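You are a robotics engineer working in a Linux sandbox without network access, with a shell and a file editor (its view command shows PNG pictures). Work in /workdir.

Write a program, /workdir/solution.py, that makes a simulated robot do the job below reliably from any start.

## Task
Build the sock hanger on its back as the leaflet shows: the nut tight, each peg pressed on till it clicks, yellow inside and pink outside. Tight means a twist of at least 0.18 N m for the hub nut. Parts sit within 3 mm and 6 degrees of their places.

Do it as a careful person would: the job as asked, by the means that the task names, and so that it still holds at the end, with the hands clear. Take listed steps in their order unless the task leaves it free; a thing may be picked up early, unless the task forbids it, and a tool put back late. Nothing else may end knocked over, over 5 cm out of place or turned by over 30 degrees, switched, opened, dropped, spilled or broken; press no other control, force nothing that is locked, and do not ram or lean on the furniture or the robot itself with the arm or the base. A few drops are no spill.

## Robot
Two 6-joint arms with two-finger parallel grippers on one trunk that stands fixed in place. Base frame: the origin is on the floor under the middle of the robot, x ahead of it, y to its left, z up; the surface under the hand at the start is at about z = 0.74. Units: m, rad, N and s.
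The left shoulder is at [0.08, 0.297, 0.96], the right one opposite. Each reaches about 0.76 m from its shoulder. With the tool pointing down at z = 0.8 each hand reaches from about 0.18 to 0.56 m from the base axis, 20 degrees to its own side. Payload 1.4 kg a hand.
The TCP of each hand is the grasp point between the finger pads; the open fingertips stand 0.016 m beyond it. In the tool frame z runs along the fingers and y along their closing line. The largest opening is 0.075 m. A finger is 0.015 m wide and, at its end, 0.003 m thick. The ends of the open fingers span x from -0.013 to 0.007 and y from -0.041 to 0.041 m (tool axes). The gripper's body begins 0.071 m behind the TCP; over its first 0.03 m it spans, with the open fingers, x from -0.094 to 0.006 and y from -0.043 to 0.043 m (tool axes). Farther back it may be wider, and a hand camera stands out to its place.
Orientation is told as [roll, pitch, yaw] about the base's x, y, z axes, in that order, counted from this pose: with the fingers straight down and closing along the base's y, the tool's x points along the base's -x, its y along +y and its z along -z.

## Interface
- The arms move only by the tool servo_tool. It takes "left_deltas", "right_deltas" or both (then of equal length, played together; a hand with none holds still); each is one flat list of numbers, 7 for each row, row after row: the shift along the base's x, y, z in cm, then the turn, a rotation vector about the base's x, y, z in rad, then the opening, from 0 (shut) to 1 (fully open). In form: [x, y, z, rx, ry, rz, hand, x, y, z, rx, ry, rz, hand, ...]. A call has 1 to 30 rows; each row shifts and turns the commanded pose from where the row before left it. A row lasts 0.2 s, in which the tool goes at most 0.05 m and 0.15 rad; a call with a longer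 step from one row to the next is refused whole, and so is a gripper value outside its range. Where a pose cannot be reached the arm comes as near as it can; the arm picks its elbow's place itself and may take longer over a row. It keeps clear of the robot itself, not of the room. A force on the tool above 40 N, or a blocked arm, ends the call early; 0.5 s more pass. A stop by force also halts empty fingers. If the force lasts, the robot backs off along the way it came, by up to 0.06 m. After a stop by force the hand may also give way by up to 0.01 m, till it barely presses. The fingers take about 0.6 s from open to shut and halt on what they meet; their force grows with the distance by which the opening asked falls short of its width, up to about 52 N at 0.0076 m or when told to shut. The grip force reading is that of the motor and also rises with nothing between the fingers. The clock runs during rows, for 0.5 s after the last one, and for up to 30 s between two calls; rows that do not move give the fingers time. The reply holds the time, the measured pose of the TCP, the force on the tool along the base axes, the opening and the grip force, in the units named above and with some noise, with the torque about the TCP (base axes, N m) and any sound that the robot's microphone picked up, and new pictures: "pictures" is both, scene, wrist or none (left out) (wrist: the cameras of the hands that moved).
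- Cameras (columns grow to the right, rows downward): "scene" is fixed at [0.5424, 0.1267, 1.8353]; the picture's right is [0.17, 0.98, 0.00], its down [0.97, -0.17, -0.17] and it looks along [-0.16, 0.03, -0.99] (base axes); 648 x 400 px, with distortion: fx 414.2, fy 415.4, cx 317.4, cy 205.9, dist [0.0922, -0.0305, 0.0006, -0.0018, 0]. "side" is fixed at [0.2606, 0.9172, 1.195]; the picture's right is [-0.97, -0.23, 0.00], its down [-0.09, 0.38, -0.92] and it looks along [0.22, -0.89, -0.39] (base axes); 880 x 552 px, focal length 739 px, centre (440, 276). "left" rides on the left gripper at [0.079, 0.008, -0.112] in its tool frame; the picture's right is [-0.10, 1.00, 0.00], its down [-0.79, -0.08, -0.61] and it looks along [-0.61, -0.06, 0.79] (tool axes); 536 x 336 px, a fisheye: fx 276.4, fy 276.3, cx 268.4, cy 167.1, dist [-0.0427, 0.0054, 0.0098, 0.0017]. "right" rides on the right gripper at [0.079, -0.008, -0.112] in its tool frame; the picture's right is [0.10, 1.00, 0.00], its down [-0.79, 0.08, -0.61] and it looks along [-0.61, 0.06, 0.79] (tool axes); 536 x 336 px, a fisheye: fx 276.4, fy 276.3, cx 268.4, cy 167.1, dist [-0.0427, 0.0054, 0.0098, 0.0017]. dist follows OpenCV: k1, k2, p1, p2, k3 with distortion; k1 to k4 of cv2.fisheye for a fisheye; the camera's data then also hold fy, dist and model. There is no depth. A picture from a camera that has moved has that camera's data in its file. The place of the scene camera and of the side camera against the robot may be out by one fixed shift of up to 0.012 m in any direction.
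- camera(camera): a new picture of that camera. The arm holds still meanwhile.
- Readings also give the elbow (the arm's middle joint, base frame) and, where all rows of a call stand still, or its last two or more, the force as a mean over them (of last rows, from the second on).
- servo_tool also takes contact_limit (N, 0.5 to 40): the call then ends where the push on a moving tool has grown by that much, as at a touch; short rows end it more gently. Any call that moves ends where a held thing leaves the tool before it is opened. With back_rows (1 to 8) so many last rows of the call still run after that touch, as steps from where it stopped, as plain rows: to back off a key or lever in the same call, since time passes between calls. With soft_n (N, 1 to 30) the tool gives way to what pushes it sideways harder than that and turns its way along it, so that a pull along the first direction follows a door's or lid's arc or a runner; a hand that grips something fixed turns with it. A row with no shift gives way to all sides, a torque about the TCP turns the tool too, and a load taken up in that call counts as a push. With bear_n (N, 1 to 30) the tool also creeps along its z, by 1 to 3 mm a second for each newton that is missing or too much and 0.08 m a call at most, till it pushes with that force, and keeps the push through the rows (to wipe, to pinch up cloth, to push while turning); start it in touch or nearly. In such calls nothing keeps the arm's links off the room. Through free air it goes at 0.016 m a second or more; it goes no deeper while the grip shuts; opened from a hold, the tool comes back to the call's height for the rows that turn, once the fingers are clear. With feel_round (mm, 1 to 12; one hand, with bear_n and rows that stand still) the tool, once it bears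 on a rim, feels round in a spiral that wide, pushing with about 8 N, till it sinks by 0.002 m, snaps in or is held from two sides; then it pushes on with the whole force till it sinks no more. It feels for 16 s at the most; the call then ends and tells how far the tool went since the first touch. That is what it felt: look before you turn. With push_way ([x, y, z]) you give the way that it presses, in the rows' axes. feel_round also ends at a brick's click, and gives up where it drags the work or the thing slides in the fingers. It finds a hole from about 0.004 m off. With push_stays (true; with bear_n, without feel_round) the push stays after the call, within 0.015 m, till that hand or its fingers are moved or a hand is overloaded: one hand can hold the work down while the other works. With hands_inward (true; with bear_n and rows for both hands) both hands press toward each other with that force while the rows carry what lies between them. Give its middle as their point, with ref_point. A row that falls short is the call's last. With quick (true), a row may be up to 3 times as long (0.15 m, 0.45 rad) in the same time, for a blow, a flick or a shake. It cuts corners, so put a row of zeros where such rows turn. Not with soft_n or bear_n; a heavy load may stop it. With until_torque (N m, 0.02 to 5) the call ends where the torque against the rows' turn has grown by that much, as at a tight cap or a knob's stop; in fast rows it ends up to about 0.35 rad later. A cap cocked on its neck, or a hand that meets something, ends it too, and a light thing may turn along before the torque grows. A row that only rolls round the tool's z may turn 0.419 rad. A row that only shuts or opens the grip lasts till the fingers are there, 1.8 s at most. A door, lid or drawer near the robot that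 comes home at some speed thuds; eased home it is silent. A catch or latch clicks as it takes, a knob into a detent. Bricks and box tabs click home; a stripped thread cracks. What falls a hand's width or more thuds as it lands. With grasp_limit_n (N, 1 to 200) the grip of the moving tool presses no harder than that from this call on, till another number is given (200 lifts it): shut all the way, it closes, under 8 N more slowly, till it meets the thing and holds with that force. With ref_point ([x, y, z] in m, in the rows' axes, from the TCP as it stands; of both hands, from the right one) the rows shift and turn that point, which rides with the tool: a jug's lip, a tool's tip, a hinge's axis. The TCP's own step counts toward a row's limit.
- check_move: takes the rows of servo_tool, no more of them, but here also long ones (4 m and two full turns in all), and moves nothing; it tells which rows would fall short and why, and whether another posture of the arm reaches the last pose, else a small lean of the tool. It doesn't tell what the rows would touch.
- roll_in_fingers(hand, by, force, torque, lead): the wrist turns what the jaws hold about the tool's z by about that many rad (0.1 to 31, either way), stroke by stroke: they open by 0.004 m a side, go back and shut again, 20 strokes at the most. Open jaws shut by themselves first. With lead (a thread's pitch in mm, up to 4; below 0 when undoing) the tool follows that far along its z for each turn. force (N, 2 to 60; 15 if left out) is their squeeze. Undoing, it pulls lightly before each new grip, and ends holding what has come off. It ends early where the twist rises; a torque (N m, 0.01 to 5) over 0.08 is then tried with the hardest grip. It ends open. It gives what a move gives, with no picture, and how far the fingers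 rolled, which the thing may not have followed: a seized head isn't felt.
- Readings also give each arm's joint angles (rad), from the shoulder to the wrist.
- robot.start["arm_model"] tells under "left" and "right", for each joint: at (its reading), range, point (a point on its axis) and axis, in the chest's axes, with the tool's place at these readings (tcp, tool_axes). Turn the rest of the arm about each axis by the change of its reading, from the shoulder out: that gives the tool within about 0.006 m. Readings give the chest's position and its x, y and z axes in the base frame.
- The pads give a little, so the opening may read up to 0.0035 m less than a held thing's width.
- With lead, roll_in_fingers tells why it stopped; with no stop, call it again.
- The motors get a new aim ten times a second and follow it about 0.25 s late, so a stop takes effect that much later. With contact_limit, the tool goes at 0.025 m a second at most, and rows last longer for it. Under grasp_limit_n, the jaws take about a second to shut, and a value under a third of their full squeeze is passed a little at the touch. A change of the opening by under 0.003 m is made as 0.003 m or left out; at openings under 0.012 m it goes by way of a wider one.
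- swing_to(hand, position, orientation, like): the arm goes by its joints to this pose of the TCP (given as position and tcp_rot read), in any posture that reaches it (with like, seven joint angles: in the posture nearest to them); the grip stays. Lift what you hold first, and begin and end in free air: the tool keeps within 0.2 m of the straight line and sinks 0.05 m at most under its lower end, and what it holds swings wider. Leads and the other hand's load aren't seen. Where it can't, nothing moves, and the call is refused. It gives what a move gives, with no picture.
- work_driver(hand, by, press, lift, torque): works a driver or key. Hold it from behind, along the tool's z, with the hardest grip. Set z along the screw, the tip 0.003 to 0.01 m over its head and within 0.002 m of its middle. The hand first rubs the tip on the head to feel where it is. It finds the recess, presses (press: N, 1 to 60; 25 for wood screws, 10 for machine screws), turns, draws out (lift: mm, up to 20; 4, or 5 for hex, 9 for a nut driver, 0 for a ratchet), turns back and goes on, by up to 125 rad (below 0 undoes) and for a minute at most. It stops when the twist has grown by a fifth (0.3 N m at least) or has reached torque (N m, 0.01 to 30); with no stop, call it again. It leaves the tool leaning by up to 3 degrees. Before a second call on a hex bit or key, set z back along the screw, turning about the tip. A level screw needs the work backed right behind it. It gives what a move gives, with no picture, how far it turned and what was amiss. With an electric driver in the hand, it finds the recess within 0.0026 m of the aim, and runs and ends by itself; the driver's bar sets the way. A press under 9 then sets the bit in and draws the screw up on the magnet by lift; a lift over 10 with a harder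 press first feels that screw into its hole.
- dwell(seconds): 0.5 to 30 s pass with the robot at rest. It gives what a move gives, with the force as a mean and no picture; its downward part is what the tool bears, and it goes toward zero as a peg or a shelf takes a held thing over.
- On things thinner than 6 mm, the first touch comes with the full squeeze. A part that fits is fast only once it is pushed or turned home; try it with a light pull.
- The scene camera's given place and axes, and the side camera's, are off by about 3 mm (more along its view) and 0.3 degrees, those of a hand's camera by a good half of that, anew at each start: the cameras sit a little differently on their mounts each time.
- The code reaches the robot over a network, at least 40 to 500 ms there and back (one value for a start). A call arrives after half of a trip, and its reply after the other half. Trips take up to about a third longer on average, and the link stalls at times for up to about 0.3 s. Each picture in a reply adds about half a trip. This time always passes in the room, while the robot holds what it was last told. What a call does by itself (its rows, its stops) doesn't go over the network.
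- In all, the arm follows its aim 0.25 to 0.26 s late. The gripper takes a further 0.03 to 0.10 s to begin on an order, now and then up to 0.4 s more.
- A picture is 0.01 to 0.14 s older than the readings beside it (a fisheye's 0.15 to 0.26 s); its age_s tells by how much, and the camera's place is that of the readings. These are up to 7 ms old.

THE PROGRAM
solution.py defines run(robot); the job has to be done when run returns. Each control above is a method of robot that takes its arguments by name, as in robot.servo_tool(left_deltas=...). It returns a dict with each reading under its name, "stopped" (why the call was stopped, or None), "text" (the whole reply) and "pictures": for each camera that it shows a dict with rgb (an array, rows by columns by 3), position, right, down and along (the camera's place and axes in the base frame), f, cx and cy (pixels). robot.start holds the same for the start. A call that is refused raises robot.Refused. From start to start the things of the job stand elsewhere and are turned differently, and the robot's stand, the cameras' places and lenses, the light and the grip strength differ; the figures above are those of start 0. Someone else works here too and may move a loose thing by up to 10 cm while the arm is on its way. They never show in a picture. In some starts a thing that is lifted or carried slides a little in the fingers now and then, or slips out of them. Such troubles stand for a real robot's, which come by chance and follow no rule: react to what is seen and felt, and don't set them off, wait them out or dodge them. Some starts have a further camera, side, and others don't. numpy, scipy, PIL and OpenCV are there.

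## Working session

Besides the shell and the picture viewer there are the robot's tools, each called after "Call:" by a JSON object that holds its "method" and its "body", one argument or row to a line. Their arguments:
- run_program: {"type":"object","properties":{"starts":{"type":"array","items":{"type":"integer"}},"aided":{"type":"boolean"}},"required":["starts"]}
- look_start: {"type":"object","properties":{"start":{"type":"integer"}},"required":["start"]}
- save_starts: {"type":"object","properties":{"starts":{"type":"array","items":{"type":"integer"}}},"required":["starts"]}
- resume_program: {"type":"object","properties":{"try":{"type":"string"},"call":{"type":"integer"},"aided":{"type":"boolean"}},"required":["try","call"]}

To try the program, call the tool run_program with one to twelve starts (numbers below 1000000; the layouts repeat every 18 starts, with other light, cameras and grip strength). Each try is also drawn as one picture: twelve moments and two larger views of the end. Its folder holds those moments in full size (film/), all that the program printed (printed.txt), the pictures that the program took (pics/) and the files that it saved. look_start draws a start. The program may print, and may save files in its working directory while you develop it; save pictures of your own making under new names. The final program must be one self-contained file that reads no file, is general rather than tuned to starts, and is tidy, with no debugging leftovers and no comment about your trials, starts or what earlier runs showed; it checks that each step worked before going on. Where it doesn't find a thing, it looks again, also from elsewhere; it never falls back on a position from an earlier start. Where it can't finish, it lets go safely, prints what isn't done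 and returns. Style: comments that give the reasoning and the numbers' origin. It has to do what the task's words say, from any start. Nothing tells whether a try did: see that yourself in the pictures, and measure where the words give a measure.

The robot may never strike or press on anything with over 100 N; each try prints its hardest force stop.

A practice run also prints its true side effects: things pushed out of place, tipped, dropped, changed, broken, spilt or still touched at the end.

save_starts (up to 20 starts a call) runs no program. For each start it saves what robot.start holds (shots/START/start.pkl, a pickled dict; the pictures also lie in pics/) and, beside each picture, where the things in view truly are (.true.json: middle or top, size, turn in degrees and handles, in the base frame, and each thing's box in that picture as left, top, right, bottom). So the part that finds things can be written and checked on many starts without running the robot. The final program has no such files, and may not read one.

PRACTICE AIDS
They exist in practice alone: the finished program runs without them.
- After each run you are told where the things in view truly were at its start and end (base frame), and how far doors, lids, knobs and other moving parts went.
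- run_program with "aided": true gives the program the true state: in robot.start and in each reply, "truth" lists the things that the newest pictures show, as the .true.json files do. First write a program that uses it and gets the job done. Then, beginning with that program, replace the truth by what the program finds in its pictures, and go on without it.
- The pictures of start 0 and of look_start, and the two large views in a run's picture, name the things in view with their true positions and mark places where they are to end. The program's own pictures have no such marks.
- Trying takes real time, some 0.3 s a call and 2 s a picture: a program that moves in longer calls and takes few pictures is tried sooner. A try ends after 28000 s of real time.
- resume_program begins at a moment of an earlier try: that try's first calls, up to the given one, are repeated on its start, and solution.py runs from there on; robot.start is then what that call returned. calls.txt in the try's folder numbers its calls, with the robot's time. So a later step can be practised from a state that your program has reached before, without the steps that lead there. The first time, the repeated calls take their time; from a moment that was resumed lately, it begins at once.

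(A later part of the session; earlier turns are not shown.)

```bash
cd /workdir; cat src/h_job.py
```

```text
# ----------------------------------------------------------------------------------- the job

# Where each kind of part ends up on the hub, and how far above that it begins to engage.
ON_HUB = dict(
    arm=turn(Z, np.array(ARM_SLOTS) * DEG) @ pose(PIN_CIRCLE * MM * X),
    hook=pose([PIN_CIRCLE * MM * X]),
    disc=pose([HEAD_TOP * MM * Z]),
    nut=pose([(HEAD_TOP + 13) * MM * Z]))
ON_ARM = {colour: pose(np.array([x, 0, BAR_TOP]) * MM) for colour, x in STUDS.items()}
ENTRY = dict(arm=10.2 * MM, hook=10.2 * MM, disc=21.9 * MM, nut=8.9 * MM, peg=7.9 * MM)

# The room that the hanger takes up in the hub's frame, whichever way its hook points.
QUARTERS = turn(Z, np.arange(4) * np.pi / 2)
HANGER = np.vstack([SPARSE_SKINS['hub'], *carry(ON_HUB['arm'], SPARSE_SKINS['arm']),
                    *carry(QUARTERS @ ON_HUB['hook'], SPARSE_SKINS['hook'])])


class Mounting:
    """Bringing the hole of a held part onto its pin, bolt or stud."""
    GIVE = 0.15 * MM  # per newton: the arm bends by that much more than its joints tell
    TOUCH = 6         # N; well over the joints' friction, and too little to turn a part in the grip
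    # A pin finds its hole from about 1 mm off. These are the aims of one try after another, in mm
    # along the line of sight, where a picture says the least, and across it.
    AIMS = [(0, 0)] * 3 + [(1.2, 0), (-1.2, 0), (0, 1.2), (0, -1.2), (2.2, 0), (-2.2, 0)]
    # Under a touch a peg sinks by 2 mm, a nut by 3.5 mm and the others all the way. From half of
    # that on, the pin is in the hole.
    SUNK = dict(peg=1 * MM, nut=1.8 * MM, arm=5 * MM, hook=5 * MM, disc=5 * MM)

    def __init__(self, job, part, carrier, seat):
        self.job, self.part, self.carrier, self.seat = job, part, carrier, seat
        self.hand, self.entry, self.clicked = part.carrier, ENTRY[part.kind], False

    def tool(self, gap):
        """The tool's pose with the hole that far above the pin's top."""
        return raised(self.carrier.where() @ self.seat, self.entry + gap) @ inverse(self.part.T)

    def depth(self):
        """How far the hole is below the pin's top while the hand presses."""
        height = (inverse(self.carrier.where() @ self.seat) @ self.part.where())[2, 3]
        return self.entry - height - self.GIVE * max(0, self.hand.force[2])

    def sight(self):
        """The way from the camera to the hole, in the tool's axes."""
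        return unit(self.part.T[:3, 3] - Hand.CAMERA)

    def approach(self):
        job, hand, above = self.job, self.hand, self.tool(0.035)
        # The fingers hide what is right below them, so the first look is from farther back.
        ahead = carry(inverse(above), self.carrier.where()[:3, 3])[0]
        back = pose(-unit(above[:3, 0] * [1, 1, 0]) * np.clip(0.01 - ahead, 0, 0.07)) @ above
        back = raised(back, np.arange(0, 0.12, 0.01))
        job.go(hand, back[Relief(job.world).clear(back, job.bulk(hand), 0.015).argmax()])
        fits = job.look_at_load(self.part)
        if not any(fits[part].good for part in job.world.hanger() if part in fits):
            raise Mishap('the hanger is not clearly seen')
        job.go(hand, self.tool(0.035))
        self.look_closely()

    def look_closely(self):
        self.job.settle(self.hand, self.tool(8 * MM), 2.5 * MM, self.part.T[:3, 3], pace=0.008)
        self.job.look_at_load(self.part)

    def touch(self, along, across):
        """Lowers the hole onto the pin, or that many mm off it. Returns how deep it gets."""
        ahead = unit(self.hand.T[:3, :3] @ self.sight() * [1, 1, 0])
        T = pose((along * ahead + across * np.cross(Z, ahead)) * MM) @ self.tool(3.5 * MM)
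        self.job.settle(self.hand, T, np.array([0.6, 0.6, 2]) * MM, self.part.T[:3, 3], tries=8)
        self.press(self.TOUCH)
        return self.depth()

    def press(self, force, rest=10):
        self.job.world.jolt(1, 1)
        reply = self.job.press(self.hand, force, rest)
        self.clicked |= any(sound in reply.get('heard', '') for sound in ('snap', 'click'))

    def rest_on_pin(self):
        """Takes in that the part rests on the pin's top.

        A picture leaves open how far along the line of sight the hole is; the height settles that.
        """
        at, sight = self.part.where()[:3, 3], np.r_[self.sight(), 0, 0, 0]
        self.part.loosen(np.outer(sight, sight) * (1.5 * MM) ** 2)
        G = (self.part.jacobian(at) - self.carrier.jacobian(at))[2:3]
        information = np.array([[(0.3 * MM) ** -2]])
        self.job.world.state.correct(G, information, information @ [self.depth()])

    def draw_back(self):
        """Lifts the part off and looks again, since each touch may shift the light hanger."""
        rise = max(0, self.depth()) + 8 * MM
        self.job.settle(self.hand, raised(self.hand.T, rise), 4 * MM, pace=0.005)
        self.look_closely()

    def click_on(self):
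        """A peg takes about 15 N; from 27 N on it slides in the fingers."""
        for force in (19, 26):
            if not self.clicked:
                self.press(force, 12)
        return self.clicked

    def engage(self):
        """Tries till the pin is in the hole, and a peg has clicked."""
        self.approach()
        # So slight a sinking can be told only after a touch beside the hole has given the height.
        kind = self.part.kind
        gauged = kind not in ('nut', 'peg')
        for k, (along, across) in enumerate(self.AIMS):
            depth = self.touch(along, across if gauged else 4.5 * (-1) ** k)
            if self.clicked:
                return
            if gauged and depth > self.SUNK[kind]:
                if kind != 'peg' or (depth < 4.5 * MM and self.click_on()):
                    return
            elif abs(depth) < 4.5 * MM:  # else it has met something other than the pin's top
                self.rest_on_pin()
                gauged = True
            self.draw_back()
        raise Mishap(f'the {self.part} does not go on')


class Screwing:
    """Running the nut down its bolt and tightening it, half a turn at a stroke."""
    # The wrist's friction adds up to 0.1 N m to the reading, so twice the 0.18 N m is asked for.
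    # The nut slips in the fingers at about 0.55 N m, before its thread is harmed.
    TORQUE = 0.37
    # Pressed on the mat with 20 N, the hub stands still, and the other hand needn't hold it.
    PUSH = dict(bear_n=20, push_way=[0, 0, -1])
    STEP = 20 * DEG     # between the headings of the nut's grips
    TRAVEL = 5.6 * MM   # from where the thread begins to the seat, at 1 mm a turn

    def __init__(self, job, nut):
        """Picks the hand and the grip from which the wrist can turn far and freely."""
        self.job, self.nut, grips = job, nut, GRIPS['nut']
        relief, options = Relief(job.world, nut), []
        for hand in job.hands:
            costs = relief.grip_costs(hand, grips, self.centre()).reshape(len(grips.LEANS), -1)
            for steps in range(3, 11):
                worst = np.max([np.roll(costs, k, 1) for k in range(steps + 1)], 0)
                worst += 3 * np.abs(grips.LEANS[:, None]) + 25 / steps
                options.append((worst.min(), hand, grips.T[worst.argmin()], steps * self.STEP))
        cost, self.hand, self.grip, self.angle = min(options, key=lambda option: option[0])
        if not np.isfinite(cost):
            raise Mishap('no hand can turn the nut')

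    def centre(self):
        return pose(self.nut.where()[:3, 3])

    def run_down(self):
        """Turns till two strokes running end on the twist, the second of them almost at once."""
        stopped = False
        for _ in range(int(60 / self.angle)):
            angle = self.stroke()
            if stopped and angle is not None and angle < 0.7:
                return
            stopped = angle is not None
        raise Mishap('the nut does not get tight')

    def ease(self):
        """Undoes it by half a turn, which frees the parts below it."""
        for _ in range(int(np.ceil(3.3 / self.angle))):
            self.stroke(undo=True)

    def stroke(self, undo=False):
        """Grips, turns and lets go. Returns how far it got if the twist stopped it, else None."""
        job, hand, nut = self.job, self.hand, self.nut
        grip = turn(Z, -self.angle * undo) @ self.grip
        hand.opening = 0.055
        job.go(hand, raised(self.centre() @ grip, 0.018))
        if not job.look(hand)[nut].good:
            raise Mishap('the nut is not clearly seen')
        job.settle(hand, self.centre() @ grip, MM)
        job.shut_on(hand, nut, GRIPS['nut'].width[0])
        hand.play([], 4, **self.PUSH)
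        before, angle = hand.T, -self.angle if undo else self.angle  # clockwise from above
        reply = hand.play(hand.steps_round(nut.middle(), -angle),
                          until_torque=1 if undo else self.TORQUE, **self.PUSH)
        angle = angle / 2 - wrap(heading(hand.T @ inverse(before)) + angle / 2)
        job.world.jolt(2, 2)
        nut.T[2, 3] = max(nut.T[2, 3] - angle / (2 * np.pi) * MM, nut.seat[2, 3])
        nut.loosen(spread([0, 0, 0.5], 0))
        job.let_go(hand, height=0.01)
        return angle if 'torque' in (reply['stopped'] or '') else None


class Job(Worker):
    """The leaflet's steps."""
    PATIENCE = 20  # moves without one more part on the hanger; a mishap counts twice
    SEATED = spread([0.3, 0.3, 0.1], [0.1, 0.1, 1.5])
    # The arms have 3 degrees of play in their slots, and stay as the nut clamps them. At 2.7
    # degrees an arm's middle is 3 mm off. Turning the nut draws the hub a little ahead of them,
    # so they are set that much ahead.
    CROOKED, LEAD = 2.2 * DEG, -1.3 * DEG

    def __init__(self, robot):
        super().__init__(robot)
        self.hub, self.station = self.world.hub, None
        self.tight = False
        self.corrections = 0  # how often the nut was eased to set the arms straight

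    def loose(self, kind=None, colour=None):
        return [part for part in self.world.known() if part.carrier is None
                and kind in (None, part.kind) and colour in (None, part.colour)]

    def mounted(self, kind):
        return [part for part in self.world.hanger() if part.kind == kind]

    def choose_station(self):
        """The place for the hub at which the hands best reach the nut and the studs.

        The arms lie diagonally, so that the mat is under each stud when its peg is pressed on.
        """
        x, y = (a.ravel() for a in np.meshgrid((-0.018, 0, 0.018), np.arange(-0.12, 0.121, 0.02)))
        places = self.world.mat.T @ pose(np.c_[x, y, 0 * x])
        stations = places[:, None] @ QUARTERS

        def costs(part, targets):
            grips, targets = GRIPS[part.kind], targets[..., None, :, :] @ SPINS[part.kind]
            return np.min([(reach_cost(hand, part.where() @ grips.T) + grips.cost + grips.unfit
                            + reach_cost(hand, targets[..., None, :, :] @ grips.T)).min((-1, -2))
                           for hand in self.hands], 0)

        total, outline = np.zeros(len(places)), cKDTree(HANGER[:, :2])
        for k, T in enumerate(places):
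            turning = T @ ON_HUB['nut'] @ SPINS['nut'] @ pose(0.02 * Z, DOWN)
            total[k] = 3 * min(13, *(np.sort(reach_cost(hand, turning))[3] for hand in self.hands))
            for colour, stud in ON_ARM.items():  # for a stud out of reach the hanger is turned
                table = np.array([costs(peg, T @ ON_HUB['arm'] @ stud)
                                  for peg in self.loose('peg', colour)]).clip(0, 2.5)
                total[k] += 0.5 * table[linear_sum_assignment(table)].sum()
        for part in self.loose():
            points = carry(inverse(places) @ part.where(), SPARSE_SKINS[part.kind][::3])
            gap = outline.query(points[..., :2])[0].min(1)
            if part.kind == 'peg':  # it stays on its holder pin till its turn comes
                total += 50 * ramp(gap, 0.05, 0.015) ** 2
            elif part is not self.hub:
                total += 0.7 * (gap < 0.015)
        total = (total[:, None] + costs(self.hub, stations).clip(0, 5)
                 + costs(self.loose('hook')[0], stations @ ON_HUB['hook']).clip(0, 4))
        self.station = stations.reshape(-1, 4, 4)[total.argmin()]

    def kept_free(self):
        """Points all over the hanger's place, and over the hanger if it is elsewhere."""
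        begun = len(self.world.hanger()) > 1
        return np.vstack([carry(self.station, HANGER), carry(self.hub.where(), HANGER) if begun else HANGER[:0]])

    def in_the_way(self, part, target):
        """The loose parts that lie where this one, or the fingers round it, are to go."""
        outline = cKDTree(carry(target, SPARSE_SKINS[part.kind])[:, :2])
        return [other for other in self.loose() if other not in (part, self.hub) and other.kind != 'peg'
                and outline.query(carry(other.where(), SPARSE_SKINS[other.kind])[:, :2])[0].min() < 0.016]

    def move_aside(self, part, target=None):
        """Lays a part down outside the hanger's place; if a target is given, handy for that."""
        relief, grips = Relief(self.world, part), GRIPS[part.kind]
        spots = relief.free_spots(part.kind, self.kept_free(), 70)
        costs = 2 * np.linalg.norm(carry(spots, part.solid.middle) - part.middle(), axis=1)
        if target is not None:
            costs += np.min([(relief.grip_costs(hand, grips, spots) + grips.cost
                              + relief.mount_costs(hand, part.kind, target)).min(1)
                             for hand in self.hands], 0)
        if part.kind == 'arm' and tilt(part.T) > 1:
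            # An arm on its side is held by top and bottom, and the gripper can't lie flat on the
            # table. So it is set on an edge, from which it drops upright if under 37 degrees.
            spots = spots @ turn(X, np.sign(part.T[2, 1]) * 30 * DEG)
            spots = raised(self.world.set_down(part.solid, spots), 6 * MM)
        plan = Plan(relief, part, spots, costs)
        if not np.isfinite(plan.cost):
            raise Mishap(f'the {part} is out of reach')
        if self.take(plan):
            self.put_down(plan.target)

    def fetch(self, part, target):
        """One move toward having the part in a hand that can take it to the target.

        Returns the plan once it is held; before that the way is cleared, or the part is laid
        down where it can be taken in a better grip.
        """
        blocking = self.in_the_way(part, target)
        moving = blocking[0] if blocking else part
        self.inspect(moving)
        if moving.T is None or self.world.missing():
            return None
        if blocking:
            return self.move_aside(moving)
        plan = Plan(Relief(self.world, part), part, target @ SPINS[part.kind],
                    grip_costs=GRIPS[part.kind].unfit)
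        # How high a leaning part lies isn't known well enough to bring its hole over a pin.
        if plan.cost >= DETOUR or self.world.may_lean(part, part.T):
            return self.move_aside(part, target)
        return plan if self.take(plan) else None

    def place_hub(self):
        if len(self.world.hanger()) > 1:
            return True
        if self.station is None:
            self.choose_station()
        miss = twist_between(self.hub.where(), self.station, self.hub.middle())
        if np.linalg.norm(miss[:2]) < 6 * MM and abs(miss[5]) < 3 * DEG:
            return True
        if self.fetch(self.hub, self.station):
            self.put_down(self.station)
        return False

    def free_seats(self, kind, colour):
        """Each free place for such a part, as (carrier, pose on it)."""
        parts = self.world.known()
        seats = ([(arm, ON_ARM[colour]) for arm in parts if arm.kind == 'arm'] if kind == 'peg'
                 else [(self.hub, T) for T in ON_HUB[kind]])
        return [(carrier, T) for carrier, T in seats if not any(
            part.carrier is carrier and np.allclose(part.seat[:3, 3], T[:3, 3]) for part in parts)]

    def share_out(self, kind, colour):
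        """Pairs the loose parts with the free seats at the least cost: (cost, part, carrier, seat)."""
        parts, seats, relief = self.loose(kind, colour), self.free_seats(kind, colour), Relief(self.world)
        picks = np.array([[own.pick_costs(hand, part) for hand in self.hands]
                          for part, own in ((part, Relief(self.world, part)) for part in parts)])
        mounts = np.array([[relief.mount_costs(hand, kind, carrier.where() @ seat)
                            for hand in self.hands] for carrier, seat in seats])
        table = np.minimum((picks[:, None] + mounts).min((2, 3)),
                           DETOUR * np.where(np.isfinite(mounts).any((1, 2)), 1, 2))
        return [(table[i, j], parts[i], *seats[j]) for i, j in zip(*linear_sum_assignment(table))]

    def turn_hanger(self, colour):
        """Turns the hanger by its nut if that brings studs into reach. Returns whether it does."""
        here, stations, costs = self.hub.T, self.station @ QUARTERS, []
        for self.hub.T in (*stations, here):
            costs.append(sum(pair[0] for pair in self.share_out('peg', colour)))
        gains, nut = costs[-1] - np.array(costs[:-1]), self.mounted('nut')[0]
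        plan = Plan(Relief(self.world, nut), nut, stations @ nut.T, np.where(gains > 2, -gains, np.inf))
        if np.isfinite(plan.cost) and self.take(plan):
            self.put_down(plan.target)
        return np.isfinite(plan.cost)

    def mount_next(self, kind, colour):
        """One move toward having all such parts on, the easiest first. Returns whether they are."""
        if not self.free_seats(kind, colour):
            return True
        cost, part, carrier, seat = min(self.share_out(kind, colour), key=lambda pair: (
            len(self.in_the_way(pair[1], pair[2].where() @ pair[3])), pair[0]))
        if kind == 'peg' and cost >= DETOUR and self.turn_hanger(colour):
            return False
        plan = self.fetch(part, carrier.where() @ seat)
        if plan:
            self.mount(part, carrier, seat @ SPINS[kind][plan.index])
        return False

    def mount(self, part, carrier, seat):
        hand, mounting = part.carrier, Mounting(self, part, carrier, seat)
        mounting.engage()
        if part.kind == 'nut':  # a first turn makes the thread catch before the nut is let go
            hand.play(hand.steps_round(part.middle(), -0.8), 1, bear_n=10, push_way=[0, 0, -1])
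            self.tight = False
        elif part.kind != 'peg':
            mounting.press(mounting.TOUCH)
        part.seat = seat
        part.put(raised(seat, Screwing.TRAVEL * (part.kind == 'nut')), self.SEATED, carrier)
        self.let_go(hand)
        self.confirm(part, self.look_back(hand))

    def confirm(self, part, fits):
        """Makes sure that a part shows in its place, in that picture or else from another side."""
        for yaw in (0.6, -0.6, 0, None):
            if part in fits and fits[part].good:
                return
            if yaw is not None:
                self.world.jolt(3, 3)
                fits = self.look_at(part.middle(), 0.25, yaw=yaw)
        self.world.forget(part)
        raise Mishap(f'the {part} has not stayed on')

    def swings(self):
        """For each arm, the angle by which it stands off the middle of its slot."""
        return {arm: heading(inverse(arm.seat) @ arm.T) for arm in self.mounted('arm')}

    def straighten(self, arm):
        """Closes the fingers round an arm's proper place, but so loosely that they only swing it."""
        grips, relief = FAR_GRIPS, Relief(self.world, arm)
        costs = np.array([relief.grip_costs(hand, grips, arm.where()) + grips.cost
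                          for hand in self.hands])
        if not np.isfinite(costs.min()):
            return
        k, number = np.unravel_index(costs.argmin(), costs.shape)
        hand, grip = self.hands[k], grips.T[number]
        hand.opening = Hand.FULL_OPENING
        self.go(hand, raised(arm.where() @ grip, 0.03))
        self.look(hand)
        # The fingers stop 1 mm short on each side, so they aim that much past the place.
        past = pose(MM * np.sign(self.LEAD - self.swings()[arm]) * Y)
        T = self.hub.where() @ arm.seat @ turn(Z, self.LEAD) @ past @ grip
        hand.opening = grips.width[number] + 0.028
        self.settle(hand, raised(T, 0.018), 2 * MM)
        self.settle(hand, T, 1.2 * MM)
        hand.opening = grips.width[number] + 2 * MM
        self.move(hand, [], rest=2)
        self.let_go(hand)
        arm.T = arm.T @ turn(Z, (self.LEAD - self.swings()[arm]) / 2)  # it may not have followed
        arm.loosen(spread(0, [0, 0, 2.5]), arm.T[:3, 3])
        self.world.jolt(1.5, 1.5)
        self.look_back(hand)

    def tighten(self):
        """One go at having the nut tight with the arms straight. Returns whether it is."""
        if self.tight:
            return True
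        nut = self.mounted('nut')[0]
        screwing = Screwing(self, nut)
        screwing.run_down()
        self.look_at(self.hub.middle(), 0.3)
        if nut.T[2, 3] > nut.seat[2, 3] + 2.5 * MM:
            screwing.ease()
            raise Mishap('the nut is stuck above its seat')
        crooked = np.abs(list(self.swings().values())).max() > self.CROOKED
        self.tight = not crooked or self.corrections == 2
        if not self.tight:
            self.corrections += 1
            screwing.ease()
            for arm, swing in self.swings().items():
                if abs(swing - self.LEAD) > 1.7 * DEG:
                    self.straighten(arm)
        return False

    def look_over(self):
        """Makes sure that all pegs are still on; the other parts are clamped by the nut."""
        fits = self.look_at(self.hub.middle(), 0.3)
        for peg in self.mounted('peg'):
            self.confirm(peg, fits)
        return True

    def retire(self):
        """Frees the hand that is at work, putting down what it holds, and draws it up."""
        hand = self.active
        if hand is None:
            return
        part, rise = self.held(hand), np.clip(0.89 - hand.T[2, 3], 0, 0.04)
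        if part is None:
            return self.let_go(hand, rise)
        self.settle(hand, raised(hand.T, rise), 0.01)
        relief, target = Relief(self.world), self.plan.origin
        if part is self.plan.part:  # the hanger goes back where it was
            spots = relief.free_spots(part.kind, self.kept_free(), 200)
            costs = relief.grip_costs(hand, GRIPS[part.kind], spots)[:, self.plan.number]
            costs += 4 * np.linalg.norm(carry(spots, part.solid.middle) - part.middle(), axis=1)
            if np.isfinite(costs).any():
                target = spots[costs.argmin()]
        self.put_down(target)

    def build(self):
        """Always works on the leaflet's first unfinished step. Returns the steps left undone."""
        steps = [('lay the hub on the mat', self.place_hub),
                 ('put in the four arms', lambda: self.mount_next('arm', 'white')),
                 ('put in the hook', lambda: self.mount_next('hook', 'teal')),
                 ('put on the clamp disc', lambda: self.mount_next('disc', 'white')),
                 ('put on the nut', lambda: self.mount_next('nut', 'red')),
                 ('tighten the nut', self.tighten),
                 ('press on the yellow pegs', lambda: self.mount_next('peg', 'yellow')),
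                 ('press on the pink pegs', lambda: self.mount_next('peg', 'pink')),
                 ('look the hanger over', self.look_over)]
        done, progress, patience, upset = 0, 0, self.PATIENCE, False
        while done < len(steps) and patience > 0:
            try:
                if upset:
                    self.retire()
                    if len(self.world.hanger()) > 1:
                        self.look_at(self.hub.middle(), 0.3)
                upset = False
                if not self.world.surveyed:
                    self.survey()
                self.find_missing()
                for done, (_, step) in enumerate(steps):
                    if not step():
                        break
                else:
                    done = len(steps)
            except (Mishap, self.robot.Refused) as mishap:
                print(f'Trying again, since {mishap}.')
                upset, patience = True, patience - 1
                if self.plan:
                    self.plan.spoil()
            patience -= 1
            if len(self.world.hanger()) > progress:
                progress, patience = len(self.world.hanger()), self.PATIENCE
        return [name for name, _ in steps[done:]]

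    def leave(self):
        """Lets go of everything and takes the hands clear."""
        for action in (self.retire, self.park):
            try:
                action()
            except (Mishap, self.robot.Refused) as mishap:
                print(f'While leaving, {mishap}.')


def run(robot):
    job = Job(robot)
    try:
        undone = job.build()
    finally:
        job.leave()
    print('Not done: ' + '; '.join(undone) + '.' if undone else 'The sock hanger is built.')
```

```bash
cd /workdir/dev; cat t_col2.py; cat t_col.py; cat lib.py; cat rec.py main3.py; cat fake.py; cat ed.py build.py
```

```text
from lib import *
D = {}
for f in glob.glob('/workdir/v/col_*.pkl'): D.update(pickle.load(open(f, 'rb')))
names = ['yellow', 'pink', 'red', 'white', 'teal', 'blue', 'green']
blur = cv2.GaussianBlur; cv2.GaussianBlur = lambda a, *k: a
R = {k: colour_maps(v[None]) for k, v in D.items() if len(v) > 100}
for c in names:
    own = sorted((R[k][c].mean(), k[0] + k[1]) for k in R if k[2] == c)
    conf = sorted([(R[k][c].mean(), k[0] + k[1] + ':' + k[2]) for k in R if k[2] != c])[::-1]
    print(c, 'own', *[f'{n}:{v:.2f}' for v, n in own[:6]], f'median {own[len(own) // 2][0]:.2f}', '| false', *[f'{n}:{v:.2f}' for v, n in conf[:4]])
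if len(sys.argv) > 1:
    ims = []
    for hot, (u0, u1, v0, v1) in ((0, (-1.5, 2, -2.6, 1)), (1, (-0.2, 1.2, -2, 0.6))):
        im = np.full((600, 700, 3), 255, np.uint8); px = lambda u, v: (np.int32((u - u0) / (u1 - u0) * 700), np.int32((v1 - v) / (v1 - v0) * 600))
        for g in np.arange(-3, 3, 0.2 if hot else 0.5):
            x, y = px(g, g); cv2.line(im, (int(x), 0), (int(x), 600), (220,) * 3); cv2.line(im, (0, int(y)), (700, int(y)), (220,) * 3)
            cv2.putText(im, f'{g:.1f}', (int(x), 595), 0, 0.4, (0, 0, 0)); cv2.putText(im, f'{g:.1f}', (0, int(y)), 0, 0.4, (0, 0, 0))
        for k, v in D.items():
            v = v[::max(1, len(v) // 500)].astype(float); v = v[((v[:, 0] > 225) == hot) & (v.max(1) > 40)]; L = np.log(v + 6); x, y = px(L[:, 0] - L[:, 1], L[:, 2] - L[:, 1])
            im[y.clip(0, 599), x.clip(0, 699)] = dict(white=(0, 0, 0), yellow=(200, 160, 0), pink=(255, 0, 255), red=(255, 0, 0), teal=(0, 170, 170), blue=(0, 0, 255), green=(0, 160, 0))[k[2]]
        ims.append(im)
    sheet(ims, 2)
from lib import *
import os
data = {}
for run in sys.argv[1:]:
    log = load_log(run); snaps = sorted(int(f[:-4]) for f in os.listdir(f'/workdir/runs/{run}/snap'))
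    for s in snaps[:26]:
        r = log[s][2]
        if not r['pictures'] or log[s][0] == 'camera': continue
        w = restore(None, f'/workdir/runs/{run}/snap/{s}.pkl').world; r = unpack(r); h = w.hands['right' in r['pictures']]
        v = View(r['pictures'][h.name]); v.T = h.camera(v); rgb = r['pictures'][h.name]['rgb']
        grip = np.zeros(v.size[::-1], np.uint8)
        for solid, T in w._gripper(h): v.silhouette(solid, T, grip)
        ok = (distance_to(grip > 0) > 4) & v.shows(v.pixels)
        parts = [p for p in w.known() if v.distance(p.middle()) < 0.35]
        sil = {p: v.silhouette(p.solid, p.where()) for p in w.known()}; total = sum(sil.values())
        for p in parts:
            m = (cv2.erode(np.uint8((sil[p] > 0) & (total == 1)), np.ones((5, 5))) > 0) & ok
            if m.sum() > 30 and w._fit(v, h, p).support > 0.35: data.setdefault((run[9:], h.name[0], p.colour), []).append(rgb[m][::3])
        ground = v.at_height(v.pixels, MAT_TOP); off = w.off_mat(ground); free = ok & (distance_to(total > 0) > 8) & (v.distance(ground) < 0.4)
        data.setdefault((run[9:], h.name[0], 'blue'), []).append(rgb[free & (off < -0.01)][::60])
        data.setdefault((run[9:], h.name[0], 'green'), []).append(rgb[free & (off > 0.012) & (off < 0.035) & (ground[..., 0] < w.mat.T[0, 3]) & (np.abs(ground[..., 1] - w.mat.T[1, 3]) < 0.2)][::10])
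pickle.dump({k: np.vstack(v) for k, v in data.items()}, open(f'/workdir/v/col_{sys.argv[1]}.pkl', 'wb'))
import glob, pickle, json, sys, time
for _f in sorted(glob.glob('/workdir/src/[a-z]_*.py')): exec(compile(open(_f).read(), _f, 'exec'))
exec(compile(open('/workdir/dev/rec.py').read(), 'rec.py', 'exec'))
def unpack(r):
    r = dict(r); r['pictures'] = {k: dict(v, rgb=cv2.imdecode(np.frombuffer(v['rgb'], np.uint8), 1)) for k, v in r['pictures'].items()}; return r
def load_log(run): return pickle.load(open(f'/workdir/runs/{run}/log.pkl', 'rb'))
class Fake:
    def __init__(s, start): s.start = start
def truth_of(st):
    T = {}
    for s in (st % 18, st % 18 + 18):
        for f in glob.glob(f'/workdir/shots/{s}/pics/*.true.json'):
            for t in json.load(open(f))['things']: T[(t['name'], tuple(np.round(t['centre'], 2)))] = t
    return list(T.values())
def kind_of(t):
    n = t['name']; kind = [k for k in ('nut', 'peg', 'arm', 'hub', 'hook', 'disc') if k in n][0]
    return kind, dict(nut='red', arm='white', disc='white', hub='teal', hook='teal').get(kind) or n.split()[0]
def pose_of(t):
    kind = kind_of(t)[0]; R = turn(Z, (t['yaw'] + (90 if kind == 'hub' else 0)) * DEG)
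    return pose([*t['centre'][:2], t['foot_top_z'][0]]) @ R @ pose(-SOLIDS[kind].middle * [1, 1, 0])
def sheet(ims, cols, out='/workdir/v/m1.png'):
    ims = list(ims) + [ims[0] * 0] * (-len(ims) % cols)
    cv2.imwrite(out, np.vstack([np.hstack(ims[i:i + cols]) for i in range(0, len(ims), cols)])[..., ::-1])
class Replay(Rec):
    """Plays back a log; calls must come in the same order (moves may be dropped or added)."""
    def __init__(s, run, at):
        s.all = load_log(run); s.base0 = int(open(f'/workdir/runs/{run}/trace.txt').read(12).split()[0][1:]) if s.all[0][2]['t'] > 0 else 0
        s.k = at - s.base0; s.start = s.last = unpack(s.all[s.k][2]); s.Refused = KeyError
    def n(s): return s.k + s.base0
    def __getattr__(s, name):
        def call(**kw):
            if s.k + 1 >= len(s.all): raise Stop('log over')
            if kw.get('pictures') or name == 'camera':
                while not s.all[s.k + 1][2]['pictures']: s.k += 1
            elif s.all[s.k + 1][2]['pictures']: return dict(s.last, pictures={})
            s.k += 1; r = unpack(s.all[s.k][2]); s.last = r if 't' in r else s.last
            return r
        return call
def replay(run, snap):
    import os
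    robot = Replay(run, int(os.path.basename(snap)[:-4])); obj = restore(robot, snap if snap[0] == '/' else f'/workdir/runs/{snap}')
    os.makedirs('/tmp/rp', exist_ok=True); os.chdir('/tmp/rp'); return robot, obj, instrument(robot)

import pickle, time, traceback, os
np.set_printoptions(precision=2, suppress=True, linewidth=170)
class Stop(Exception): pass
class Rec:
    """Dev: records all calls."""
    def __init__(s, robot):
        s.robot, s.start, s.Refused, s.log, s.base = robot, robot.start, robot.Refused, [], 0
        s.log.append(('start', {}, s.pack(robot.start))); s.last = robot.start
    def pack(s, r):
        r = dict(r); r['pictures'] = {k: dict(v, rgb=cv2.imencode('.png', v['rgb'])[1].tobytes()) for k, v in r.get('pictures', {}).items()}
        return r
    def __getattr__(s, name):
        def call(**kw):
            r = getattr(s.robot, name)(**kw); s.log.append((name, kw, s.pack(r))); s.last = r if 't' in r else s.last; return r
        return call
    def n(s): return s.base + len(s.log) - 1
    def save(s): pickle.dump(s.log, open('log.pkl', 'wb'))
class _P(pickle.Pickler):
    def persistent_id(s, o):
        if isinstance(o, Rec): return ('robot',)
        if isinstance(o, Solid): return ('solid', [k for k, v in SOLIDS.items() if v is o][0])
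        if isinstance(o, type) and globals().get(o.__name__) is o and o.__module__ == Rec.__module__: return ('class', o.__name__)
class _U(pickle.Unpickler):
    def persistent_load(s, p): return s.robot if p[0] == 'robot' else SOLIDS[p[1]] if p[0] == 'solid' else globals()[p[1]]
def snapshot(robot, obj):
    os.makedirs('snap', exist_ok=True)
    with open(f'snap/{robot.n()}.pkl', 'wb') as f: _P(f).dump((robot.last['t'], obj))
def restore(robot, path):
    u = _U(open(path, 'rb')); u.robot = robot; t, obj = u.load()
    if robot is not None:
        robot.base = int(os.path.basename(path)[:-4])
        if abs(t - robot.start['t']) > 0.01: print('SNAPSHOT TIME', t, robot.start['t'])
    return obj
def overlay(w, view, hand, scale=2, parts=None):
    im = cv2.resize((255 * (view.rgb / 255) ** 0.8).astype(np.uint8), None, fx=scale, fy=scale, interpolation=cv2.INTER_CUBIC)
    for p in parts or w.known():
        e = Edges(view, p.solid, p.where(), w.blockers(view, hand, p.where(), p))
        for px, ol in zip(e.pixels, e.outline):
            cv2.circle(im, tuple(int(v) for v in ((px + 0.5) * scale - 0.5) * 16), 8, (255, 0, 0) if ol else (255, 120, 0), -1, cv2.LINE_AA, 4)
    return im
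def instrument(robot):
    os.makedirs('ov', exist_ok=True)
    trace = open('trace.txt', 'w', buffering=1)
    def say(*a): print(f'[{robot.n()} t{robot.last["t"]:.0f}]', *a, file=trace)
    see = World.see
    def see2(w, view, hand):
        t0 = time.time(); fits = see(w, view, hand)
        cv2.imwrite(f'ov/{robot.n():04d}.jpg', overlay(w, view, hand)[..., ::-1])
        say('  see', hand.name, f'{time.time() - t0:.1f}s', ' '.join(f'{p.colour[0]}{p.kind}{"*" if p.carrier is hand else ""}:{f.seen:.1f}/{f.support:.2f}' for p, f in fits.items() if f.seen > 0), 'missing', len(w.known()), w.missing()[:3])
        return fits
    World.see = see2
    def wrapm(cls, name, desc):
        f = getattr(cls, name)
        def g(s, *a, **k):
            say(name, desc(s, *a, **k)); return f(s, *a, **k)
        setattr(cls, name, g)
    def pp(T): return f'{T[:3, 3] / MM} yaw {heading(T) / DEG:.0f} tilt {tilt(T) / DEG:.0f}'
    wrapm(Worker, 'take', lambda s, p: f'{p.part} {p.hand.name} cost {p.cost:.1f} at {pp(p.part.where())} lean {180 - tilt(p.grip) / DEG:.0f} w {p.width / MM:.0f} to {pp(p.target)}')
    wrapm(Worker, 'put_down', lambda s, T: f'{s.plan.part} {pp(T)}')
    wrapm(Worker, 'look_at', lambda s, spot, d, *a, **k: f'{spot} {d}')
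    def truth(p):
        ts = robot.last.get('truth', []); ts = ts['things'] if isinstance(ts, dict) else ts
        c = [t for t in ts if p.kind == [k for k in ('nut', 'peg', 'arm', 'hub', 'hook', 'disc') if k in t['name']][0]]
        t = min(c, key=lambda t: np.linalg.norm(t['centre'] - p.middle()), default=None)
        return t if t and np.linalg.norm(t['centre'] - p.middle()) < 0.04 else None
    def err(p):
        t = truth(p)
        if t is None: return None
        dy = wrap((t['yaw'] + (90 if p.kind == 'hub' else 0)) * DEG - heading(p.where()))
        if p.kind == 'peg': dy = wrap(2 * dy) / 2
        return np.r_[(t['centre'] - p.middle()) / MM, 0 if p.kind in ('disc', 'nut') else dy / DEG, t['tilt'] - tilt(p.where()) / DEG]
    ctx = {}
    def rel():
        part, carrier, seat = ctx['m']; d = inverse(carrier.where() @ seat) @ part.where()
        return f'{d[:3, 3] / MM} rot {rotvec(d[:3, :3]) / DEG}'
    init = Mounting.__init__
    def init2(s, job, *a): ctx['m'] = a; init(s, job, *a)
    Mounting.__init__ = init2
    lal = Worker.look_at_load
    def lal2(s, part):
        try: return lal(s, part)
        finally:
            if part.T is not None:
                a, b = err(part), err(ctx['m'][1]) if 'm' in ctx and ctx['m'][0] is part else None
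                say('    inhand', part.T[:3, 3] / MM, 'err', a, 'carrier err', b, 'REL', None if a is None or b is None else (ctx['m'][1].where() @ ctx['m'][2])[:3, :3].T @ (a - b)[:3])
    Worker.look_at_load = lal2
    press = Mounting.press
    def press2(s, force, *a, **o):
        ctx['m'] = s.part, s.carrier, s.seat; before = rel().split('rot')[0]
        t0 = robot.last['t']; press(s, force, *a, **o); r = robot.last
        say('PRESS', s.part.kind, force, before, '->', rel(), f'depth {s.depth() / MM:.1f} f {s.hand.force[2]:.1f}', extra(r))
    Mounting.press = press2
    rop = Mounting.rest_on_pin
    def rop2(s):
        a = s.part.T[:3, 3] / MM; rop(s); say('   gauge', s.part.T[:3, 3] / MM - a, f'left {s.depth() / MM:.1f}')
    Mounting.rest_on_pin = rop2
    regain = World._regain
    def regain2(w, view, hand):
        a = w.hub.T; regain(w, view, hand)
        if a is not w.hub.T: say('REGAIN', pp(a), '->', pp(w.hub.T))
    World._regain = regain2
    say.err, say.pp, say.rel, say.ctx = err, pp, rel, ctx
    return say
def extra(r): return {k[-22:]: (r[k][20:110] if k == 'stopped' else r[k]) for k in r if not k.startswith(('left_', 'right_', 'chest', 'text', 'pic', 'truth')) and k != 't' and r[k] is not None and 'allow a turn' not in k}

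import glob
def find_snapshot(t):
    if t <= 0: return None
    for d in sorted(glob.glob('/workdir/runs/*/snap'))[::-1]:
        try: times = {l.split()[0]: float(l.split()[1]) for l in open(d[:-4] + 'calls.txt')}
        except OSError: continue
        for f in os.listdir(d):
            if abs(times.get(f[:-4], -9) - t) < 0.051: print('from', d[14:-5], f); return d + '/' + f
    print('NO SNAPSHOT'); raise SystemExit
_run = run
def run(robot):
    robot = Rec(robot); say = instrument(robot)
    path = find_snapshot(robot.start['t']); job = path and restore(robot, path)
    fm = Job.find_missing
    def fm2(s):
        snapshot(robot, s); return fm(s)
    Job.find_missing = fm2
    mi = Mishap.__init__
    Mishap.__init__ = lambda s, *a: (say('MISHAP', *a), mi(s, *a))[1]
    st = Screwing.stroke
    def st2(s, undo=False):
        r = st(s, undo); say('stroke', s.hand.name, f'{s.angle:.1f} lean {180 - tilt(s.grip) / DEG:.0f}', undo, r, f'z {(s.nut.T - s.nut.seat)[2, 3] / MM:.1f}', say.err(s.nut), [round(heading(inverse(p.seat) @ p.T) / DEG, 1).item() for p in s.job.world.hanger() if p.kind in ("arm", "hook")]); return r
    Screwing.stroke = st2
    sn = Job.straighten
    def sn2(s, bar):
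        a = heading(inverse(bar.seat) @ bar.T) / DEG; sn(s, bar); say(f'straighten {bar} {a:.1f} -> {heading(inverse(bar.seat) @ bar.T) / DEG:.1f}')
    Job.straighten = sn2
    try:
        if job:
            job.__dict__.update({k: v for k, v in Job(robot).__dict__.items() if k not in job.__dict__}); PREP(job)
            undone = job.build(); job.leave(); print(undone)
        else: _run(robot)
    except Exception: print(traceback.format_exc()[-600:])
    finally: robot.save()
def PREP(job): pass
"""Smoke test: an ideal kinematic robot, no vision."""
from t_survey import *
import os, collections
class Good:
    good, seen, support = True, 1, 1
class Kin:
    Refused = KeyError
    def __init__(s, job): s.job, s.t, s.calls, s.last, s.ctx = job, 0, 0, {'t': 0}, None
    def n(s): return s.calls
    def servo_tool(s, pictures=None, bear_n=None, until_torque=None, **kw):
        job = s.job; hand = job.hands[0] if 'left_deltas' in kw else job.hands[1]
        rows = np.reshape(kw[hand.name + '_deltas'], (-1, 7)); s.t += 0.2 * len(rows) + 0.8; s.calls += 1
        assert 1 <= len(rows) <= 30 and np.linalg.norm(rows[:, :3], axis=1).max() <= 5 and np.linalg.norm(rows[:, 3:6], axis=1).max() <= 0.15, rows
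        assert 0 <= rows[:, 6].min() and rows[:, 6].max() <= 1, rows
        T = hand.reading.copy(); r = dict(stopped=None, t=s.t, pictures={hand.name: None})
        for row in rows: T = pose(T[:3, 3] + row[:3] / 100, rot(row[3:6]) @ T[:3, :3])
        part = job.held(hand)
        if bear_n and part and not np.abs(rows[:, :6]).any():
            m = s.ctx
            if m and m.part is part:
                off = np.linalg.norm((inverse(m.carrier.where() @ m.seat) @ part.where())[:2, 3])
                goal = 0 if off > 2 * MM else dict(peg=2 * MM if bear_n < 15 else 7.9 * MM, nut=3.5 * MM).get(part.kind, m.entry)
                if part.kind == 'peg' and bear_n > 15 and off <= 2 * MM: r['heard'] = 'snap'
                T = raised(T, m.depth() - goal)
            else:
                W = part.where(); T = raised(T, (job.world.set_down(part.solid, W) - W)[2, 3])
        if until_torque and until_torque < 1:
            nut = job.mounted('nut')[0]
            if nut.T[2, 3] < nut.seat[2, 3] + 0.2 * MM: T = hand.reading; r['stopped'] = 'torque'
        fix = inverse(hand.linkage.forward(hand.q)) @ hand.reading
        q, room = hand.linkage.solve(T @ inverse(fix), np.zeros(6))
        if room < 0: print('   (short', hand.name, round(float(room), 3), T[:3, 3], q, [f.name for f in traceback.extract_stack()[-8:-2]], ')')
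        T = hand.linkage.forward(q) @ fix
        width = rows[-1, 6] * 0.075
        if width == 0: width = (job.plan.width if job.plan.part.carrier in (None, hand) or job.plan.part.kind != 'nut' or True else 0) - MM if not s.screwing else 24.6 * MM
        n = hand.name
        r.update({n + '_joint angles': np.insert(q, 2, 0), n + '_position': T[:3, 3], n + '_tcp_rot': Rotation.from_matrix(T[:3, :3] @ DOWN.T).as_euler('xyz'), n + '_width': width, n + '_wrist_force': [0, 0, 0]})
        s.last = r; return r
def pp(T): return f'{(T[:3, 3] / MM).round()} yaw {heading(T) / DEG:.0f} tilt {tilt(T) / DEG:.0f}'
def world_for(st):
    path = f'/workdir/v/world_{st}.pkl'
    if not os.path.exists(path) or os.environ.get('FRESH'):
        if os.path.exists(f'/workdir/runs/007_start{st}'): w = survey(f'007_start{st}')
        else:
            start = pickle.load(open(f'/workdir/shots/{st + 18 * (st == 7)}/start.pkl', 'rb')); w = World(Fake(start))
            v = View(start['pictures']['scene']); assert w.find_mat(v); w.note_bare_ground(v)
            w.bare |= (w.off_mat(GRID) < 0.0) | ((w.off_mat(GRID) < 0.13) & (GRID[..., 0] < w.mat.T[0, 3]) & (GRID[..., 0] > 0.16))
            for t in truth_of(st):
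                p = next(p for p in w.parts if p.sort == kind_of(t) and p.T is None); p.T = pose_of(t); w.lay(p, 1, 1)
        w.robot = None
        for h in w.hands: h.robot = None
        with open(path, 'wb') as f: _P(f).dump((0, w))
    return restore(None, path)
def _pid(s, o):
    if isinstance(o, Solid): return ('solid', [k for k, v in SOLIDS.items() if v is o][0])
    if isinstance(o, type) and globals().get(o.__name__) is o: return ('class', o.__name__)
import lib; _P, _U = lib._P, lib._U
def trial(st, verbose=False, fail=()):
    w = world_for(st)
    for t in truth_of(st):
        if kind_of(t) in w.missing() and min(np.linalg.norm(p.middle() - t['centre']) for p in w.known()) > 0.03:
            p = next(p for p in w.parts if p.sort == kind_of(t) and p.T is None); p.T = pose_of(t); w.lay(p, 1, 1)
    job = Job.__new__(Job)
    World0 = lib.World; lib.World = lambda robot: w
    try: job.__init__(None)
    finally: lib.World = World0
    robot = job.robot = w.robot = Kin(job); robot.screwing = False; w.surveyed = True
    for h in w.hands: h.robot = robot
    count = collections.Counter(); saved = []
    def patch(cls, name, f):
        old = getattr(cls, name); saved.append((cls, name, old)); setattr(cls, name, lambda s, *a, **k: f(old, s, *a, **k))
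    def look(old, s, hand):
        count['look'] += 1
        for p in w.known():
            p.clearest = 9
            if p.carrier is None and p.kind == 'arm' and 0.4 < tilt(p.T) < 0.7: p.T = p.T @ turn(X, -np.arctan2(p.T[2, 1], p.T[2, 2])); w.lay(p, 1, 1)
        return {p: Good for p in w.known()}
    patch(Worker, 'look', look)
    def take(old, s, p):
        count['take'] += 1; robot.ctx = None
        if verbose or p.cost > 5 or p.part.carrier: print(f'  take {p.part} {p.hand.name} cost {p.cost:.1f} at {pp(p.part.where())} lean {180 - tilt(p.grip) / DEG:.0f} w {p.width / MM:.0f} to {pp(p.target)}')
        return old(s, p)
    patch(Worker, 'take', take)
    def init(old, s, *a): old(s, *a); robot.ctx = s
    patch(Mounting, '__init__', init)
    def engage(old, s):
        count['mount'] += 1
        if count['mount'] in fail: s.approach(); raise Mishap('test')
        return old(s)
    patch(Mounting, 'engage', engage)
    def stroke(old, s, **k):
        robot.screwing = True; count['stroke'] += 1; count['angle'] = round(s.angle, 1)
        try: return old(s, **k)
        finally: robot.screwing = False
    patch(Screwing, 'stroke', stroke)
    def rd(old, s):
        old(s)
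        if not job.corrections:
            for arm in job.mounted('arm'): arm.T = arm.seat @ turn(Z, 3 * DEG)
    patch(Screwing, 'run_down', rd)
    def sn(old, s, arm):
        n = robot.calls; old(s, arm); arm.T = arm.seat.copy(); count['straightened'] += robot.calls > n
    patch(Job, 'straighten', sn)
    def ma(old, s, part, target=None):
        count['aside ' + part.kind + ('' if target is None else '+')] += 1; return old(s, part, target)
    patch(Job, 'move_aside', ma)
    t0 = time.time()
    try: undone = job.build(); job.leave()
    except Exception: undone = traceback.format_exc()[-900:]
    finally:
        for cls, name, old in saved[::-1]: setattr(cls, name, old)
    print(st, f'mat x {w.mat.T[0, 3]:.2f}', undone, f'sim {robot.t:.0f} calls {robot.calls} cpu {time.time() - t0:.0f}', dict(count), flush=True)
    return job
if __name__ == '__main__':
    for st in sys.argv[1:]: trial(int(st), len(sys.argv) == 2, eval(os.environ.get('FAIL', '()')))
def sub(f, a, b):
    f = '/workdir/' + f
    s = open(f).read(); assert s.count(a) == 1, (f, s.count(a), a); open(f, 'w').write(s.replace(a, b))
def cut(f, a, b, new):
    """replace from a up to (not including) b; b None = end"""
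    f = '/workdir/' + f
    s = open(f).read(); assert s.count(a) == 1, (f, s.count(a), a); i = s.index(a); j = len(s) if b is None else s.index(b, i + 1)
    open(f, 'w').write(s[:i] + new + s[j:])
A, B, C, D, E, F, G, H = ['src/' + n + '.py' for n in 'a_geometry b_models c_vision d_state e_world f_plan g_skills h_job'.split()]
"""build.py [extra files...]: joins src/*.py (and dev extras) into solution.py"""
import sys, glob
files = sorted(glob.glob('/workdir/src/[a-z]_*.py')) + sys.argv[1:]
open('/workdir/solution.py', 'w').write(''.join(open(f).read() for f in files))
```

```bash
cd /workdir/dev; python t_col2.py; ls ../v/col_*; ls ../runs; du -sh ../runs; df -h /workdir | tail -1
```

```text
yellow own 9r:0.69 4l:0.74 13r:0.80 8l:0.81 13l:0.81 2l:0.90 median 0.94 | false 9r:pink:0.04 9r:blue:0.00 9l:blue:0.00 15r:teal:0.00
pink own 4l:0.65 8l:0.66 11r:0.68 9r:0.69 11l:0.74 12l:0.82 median 0.92 | false 11l:red:0.02 12l:red:0.02 9l:red:0.02 2l:red:0.02
red own 11l:0.32 9l:0.39 4l:0.78 12l:0.96 2l:0.97 8l:0.99 median 0.97 | false 11r:pink:0.25 12l:pink:0.14 9r:pink:0.13 11l:pink:0.11
white own 11r:0.90 10r:0.90 12r:0.90 7r:0.92 5r:0.92 13r:0.94 median 0.97 | false 11l:red:0.45 8l:green:0.30 8l:blue:0.15 5l:green:0.15
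teal own 2r:0.78 0l:0.81 10l:0.81 2l:0.82 0r:0.83 11r:0.84 median 0.87 | false 12r:yellow:0.00 2r:yellow:0.00 15r:yellow:0.00 11l:blue:0.00
blue own 8l:0.83 12r:0.85 12l:0.86 4l:0.90 11r:0.91 8r:0.91 median 0.98 | false 4r:white:0.02 9l:white:0.01 11l:white:0.01 4l:pink:0.00
green own 8l:0.52 5l:0.85 8r:0.88 9l:0.91 2r:0.94 7l:0.94 median 0.99 | false 12r:teal:0.03 8r:teal:0.03 0r:teal:0.02 2r:teal:0.02
../v/col_028_start12.pkl
../v/col_028_start8.pkl
002_start1
003_start0
004_start3
006_start3
007_start0
007_start1
007_start10
007_start11
007_start15
007_start16
007_start2
007_start4
007_start5
007_start6
007_start8
007_start9
008_start0
009_start0
010_start0
011_start0
012_start0
013_start0
014_start0
015_start0
015_start5
016_start0
017_start0
018_start0
019_start0
020_start0
021_start0
022_start0
023_start0
024_start0
025_start0
025_start1
025_start3
025_start6
026_start1
027_start4
028_start0
028_start10
028_start11
028_start12
028_start13
028_start15
028_start2
028_start4
028_start5
028_start7
028_start8
028_start9
3.0G	../runs
/dev/vda        252G  6.1G   76G   8% /
```

```bash
cd /workdir/dev; python t_col2.py x >/dev/null
```

```text
(no output)
```

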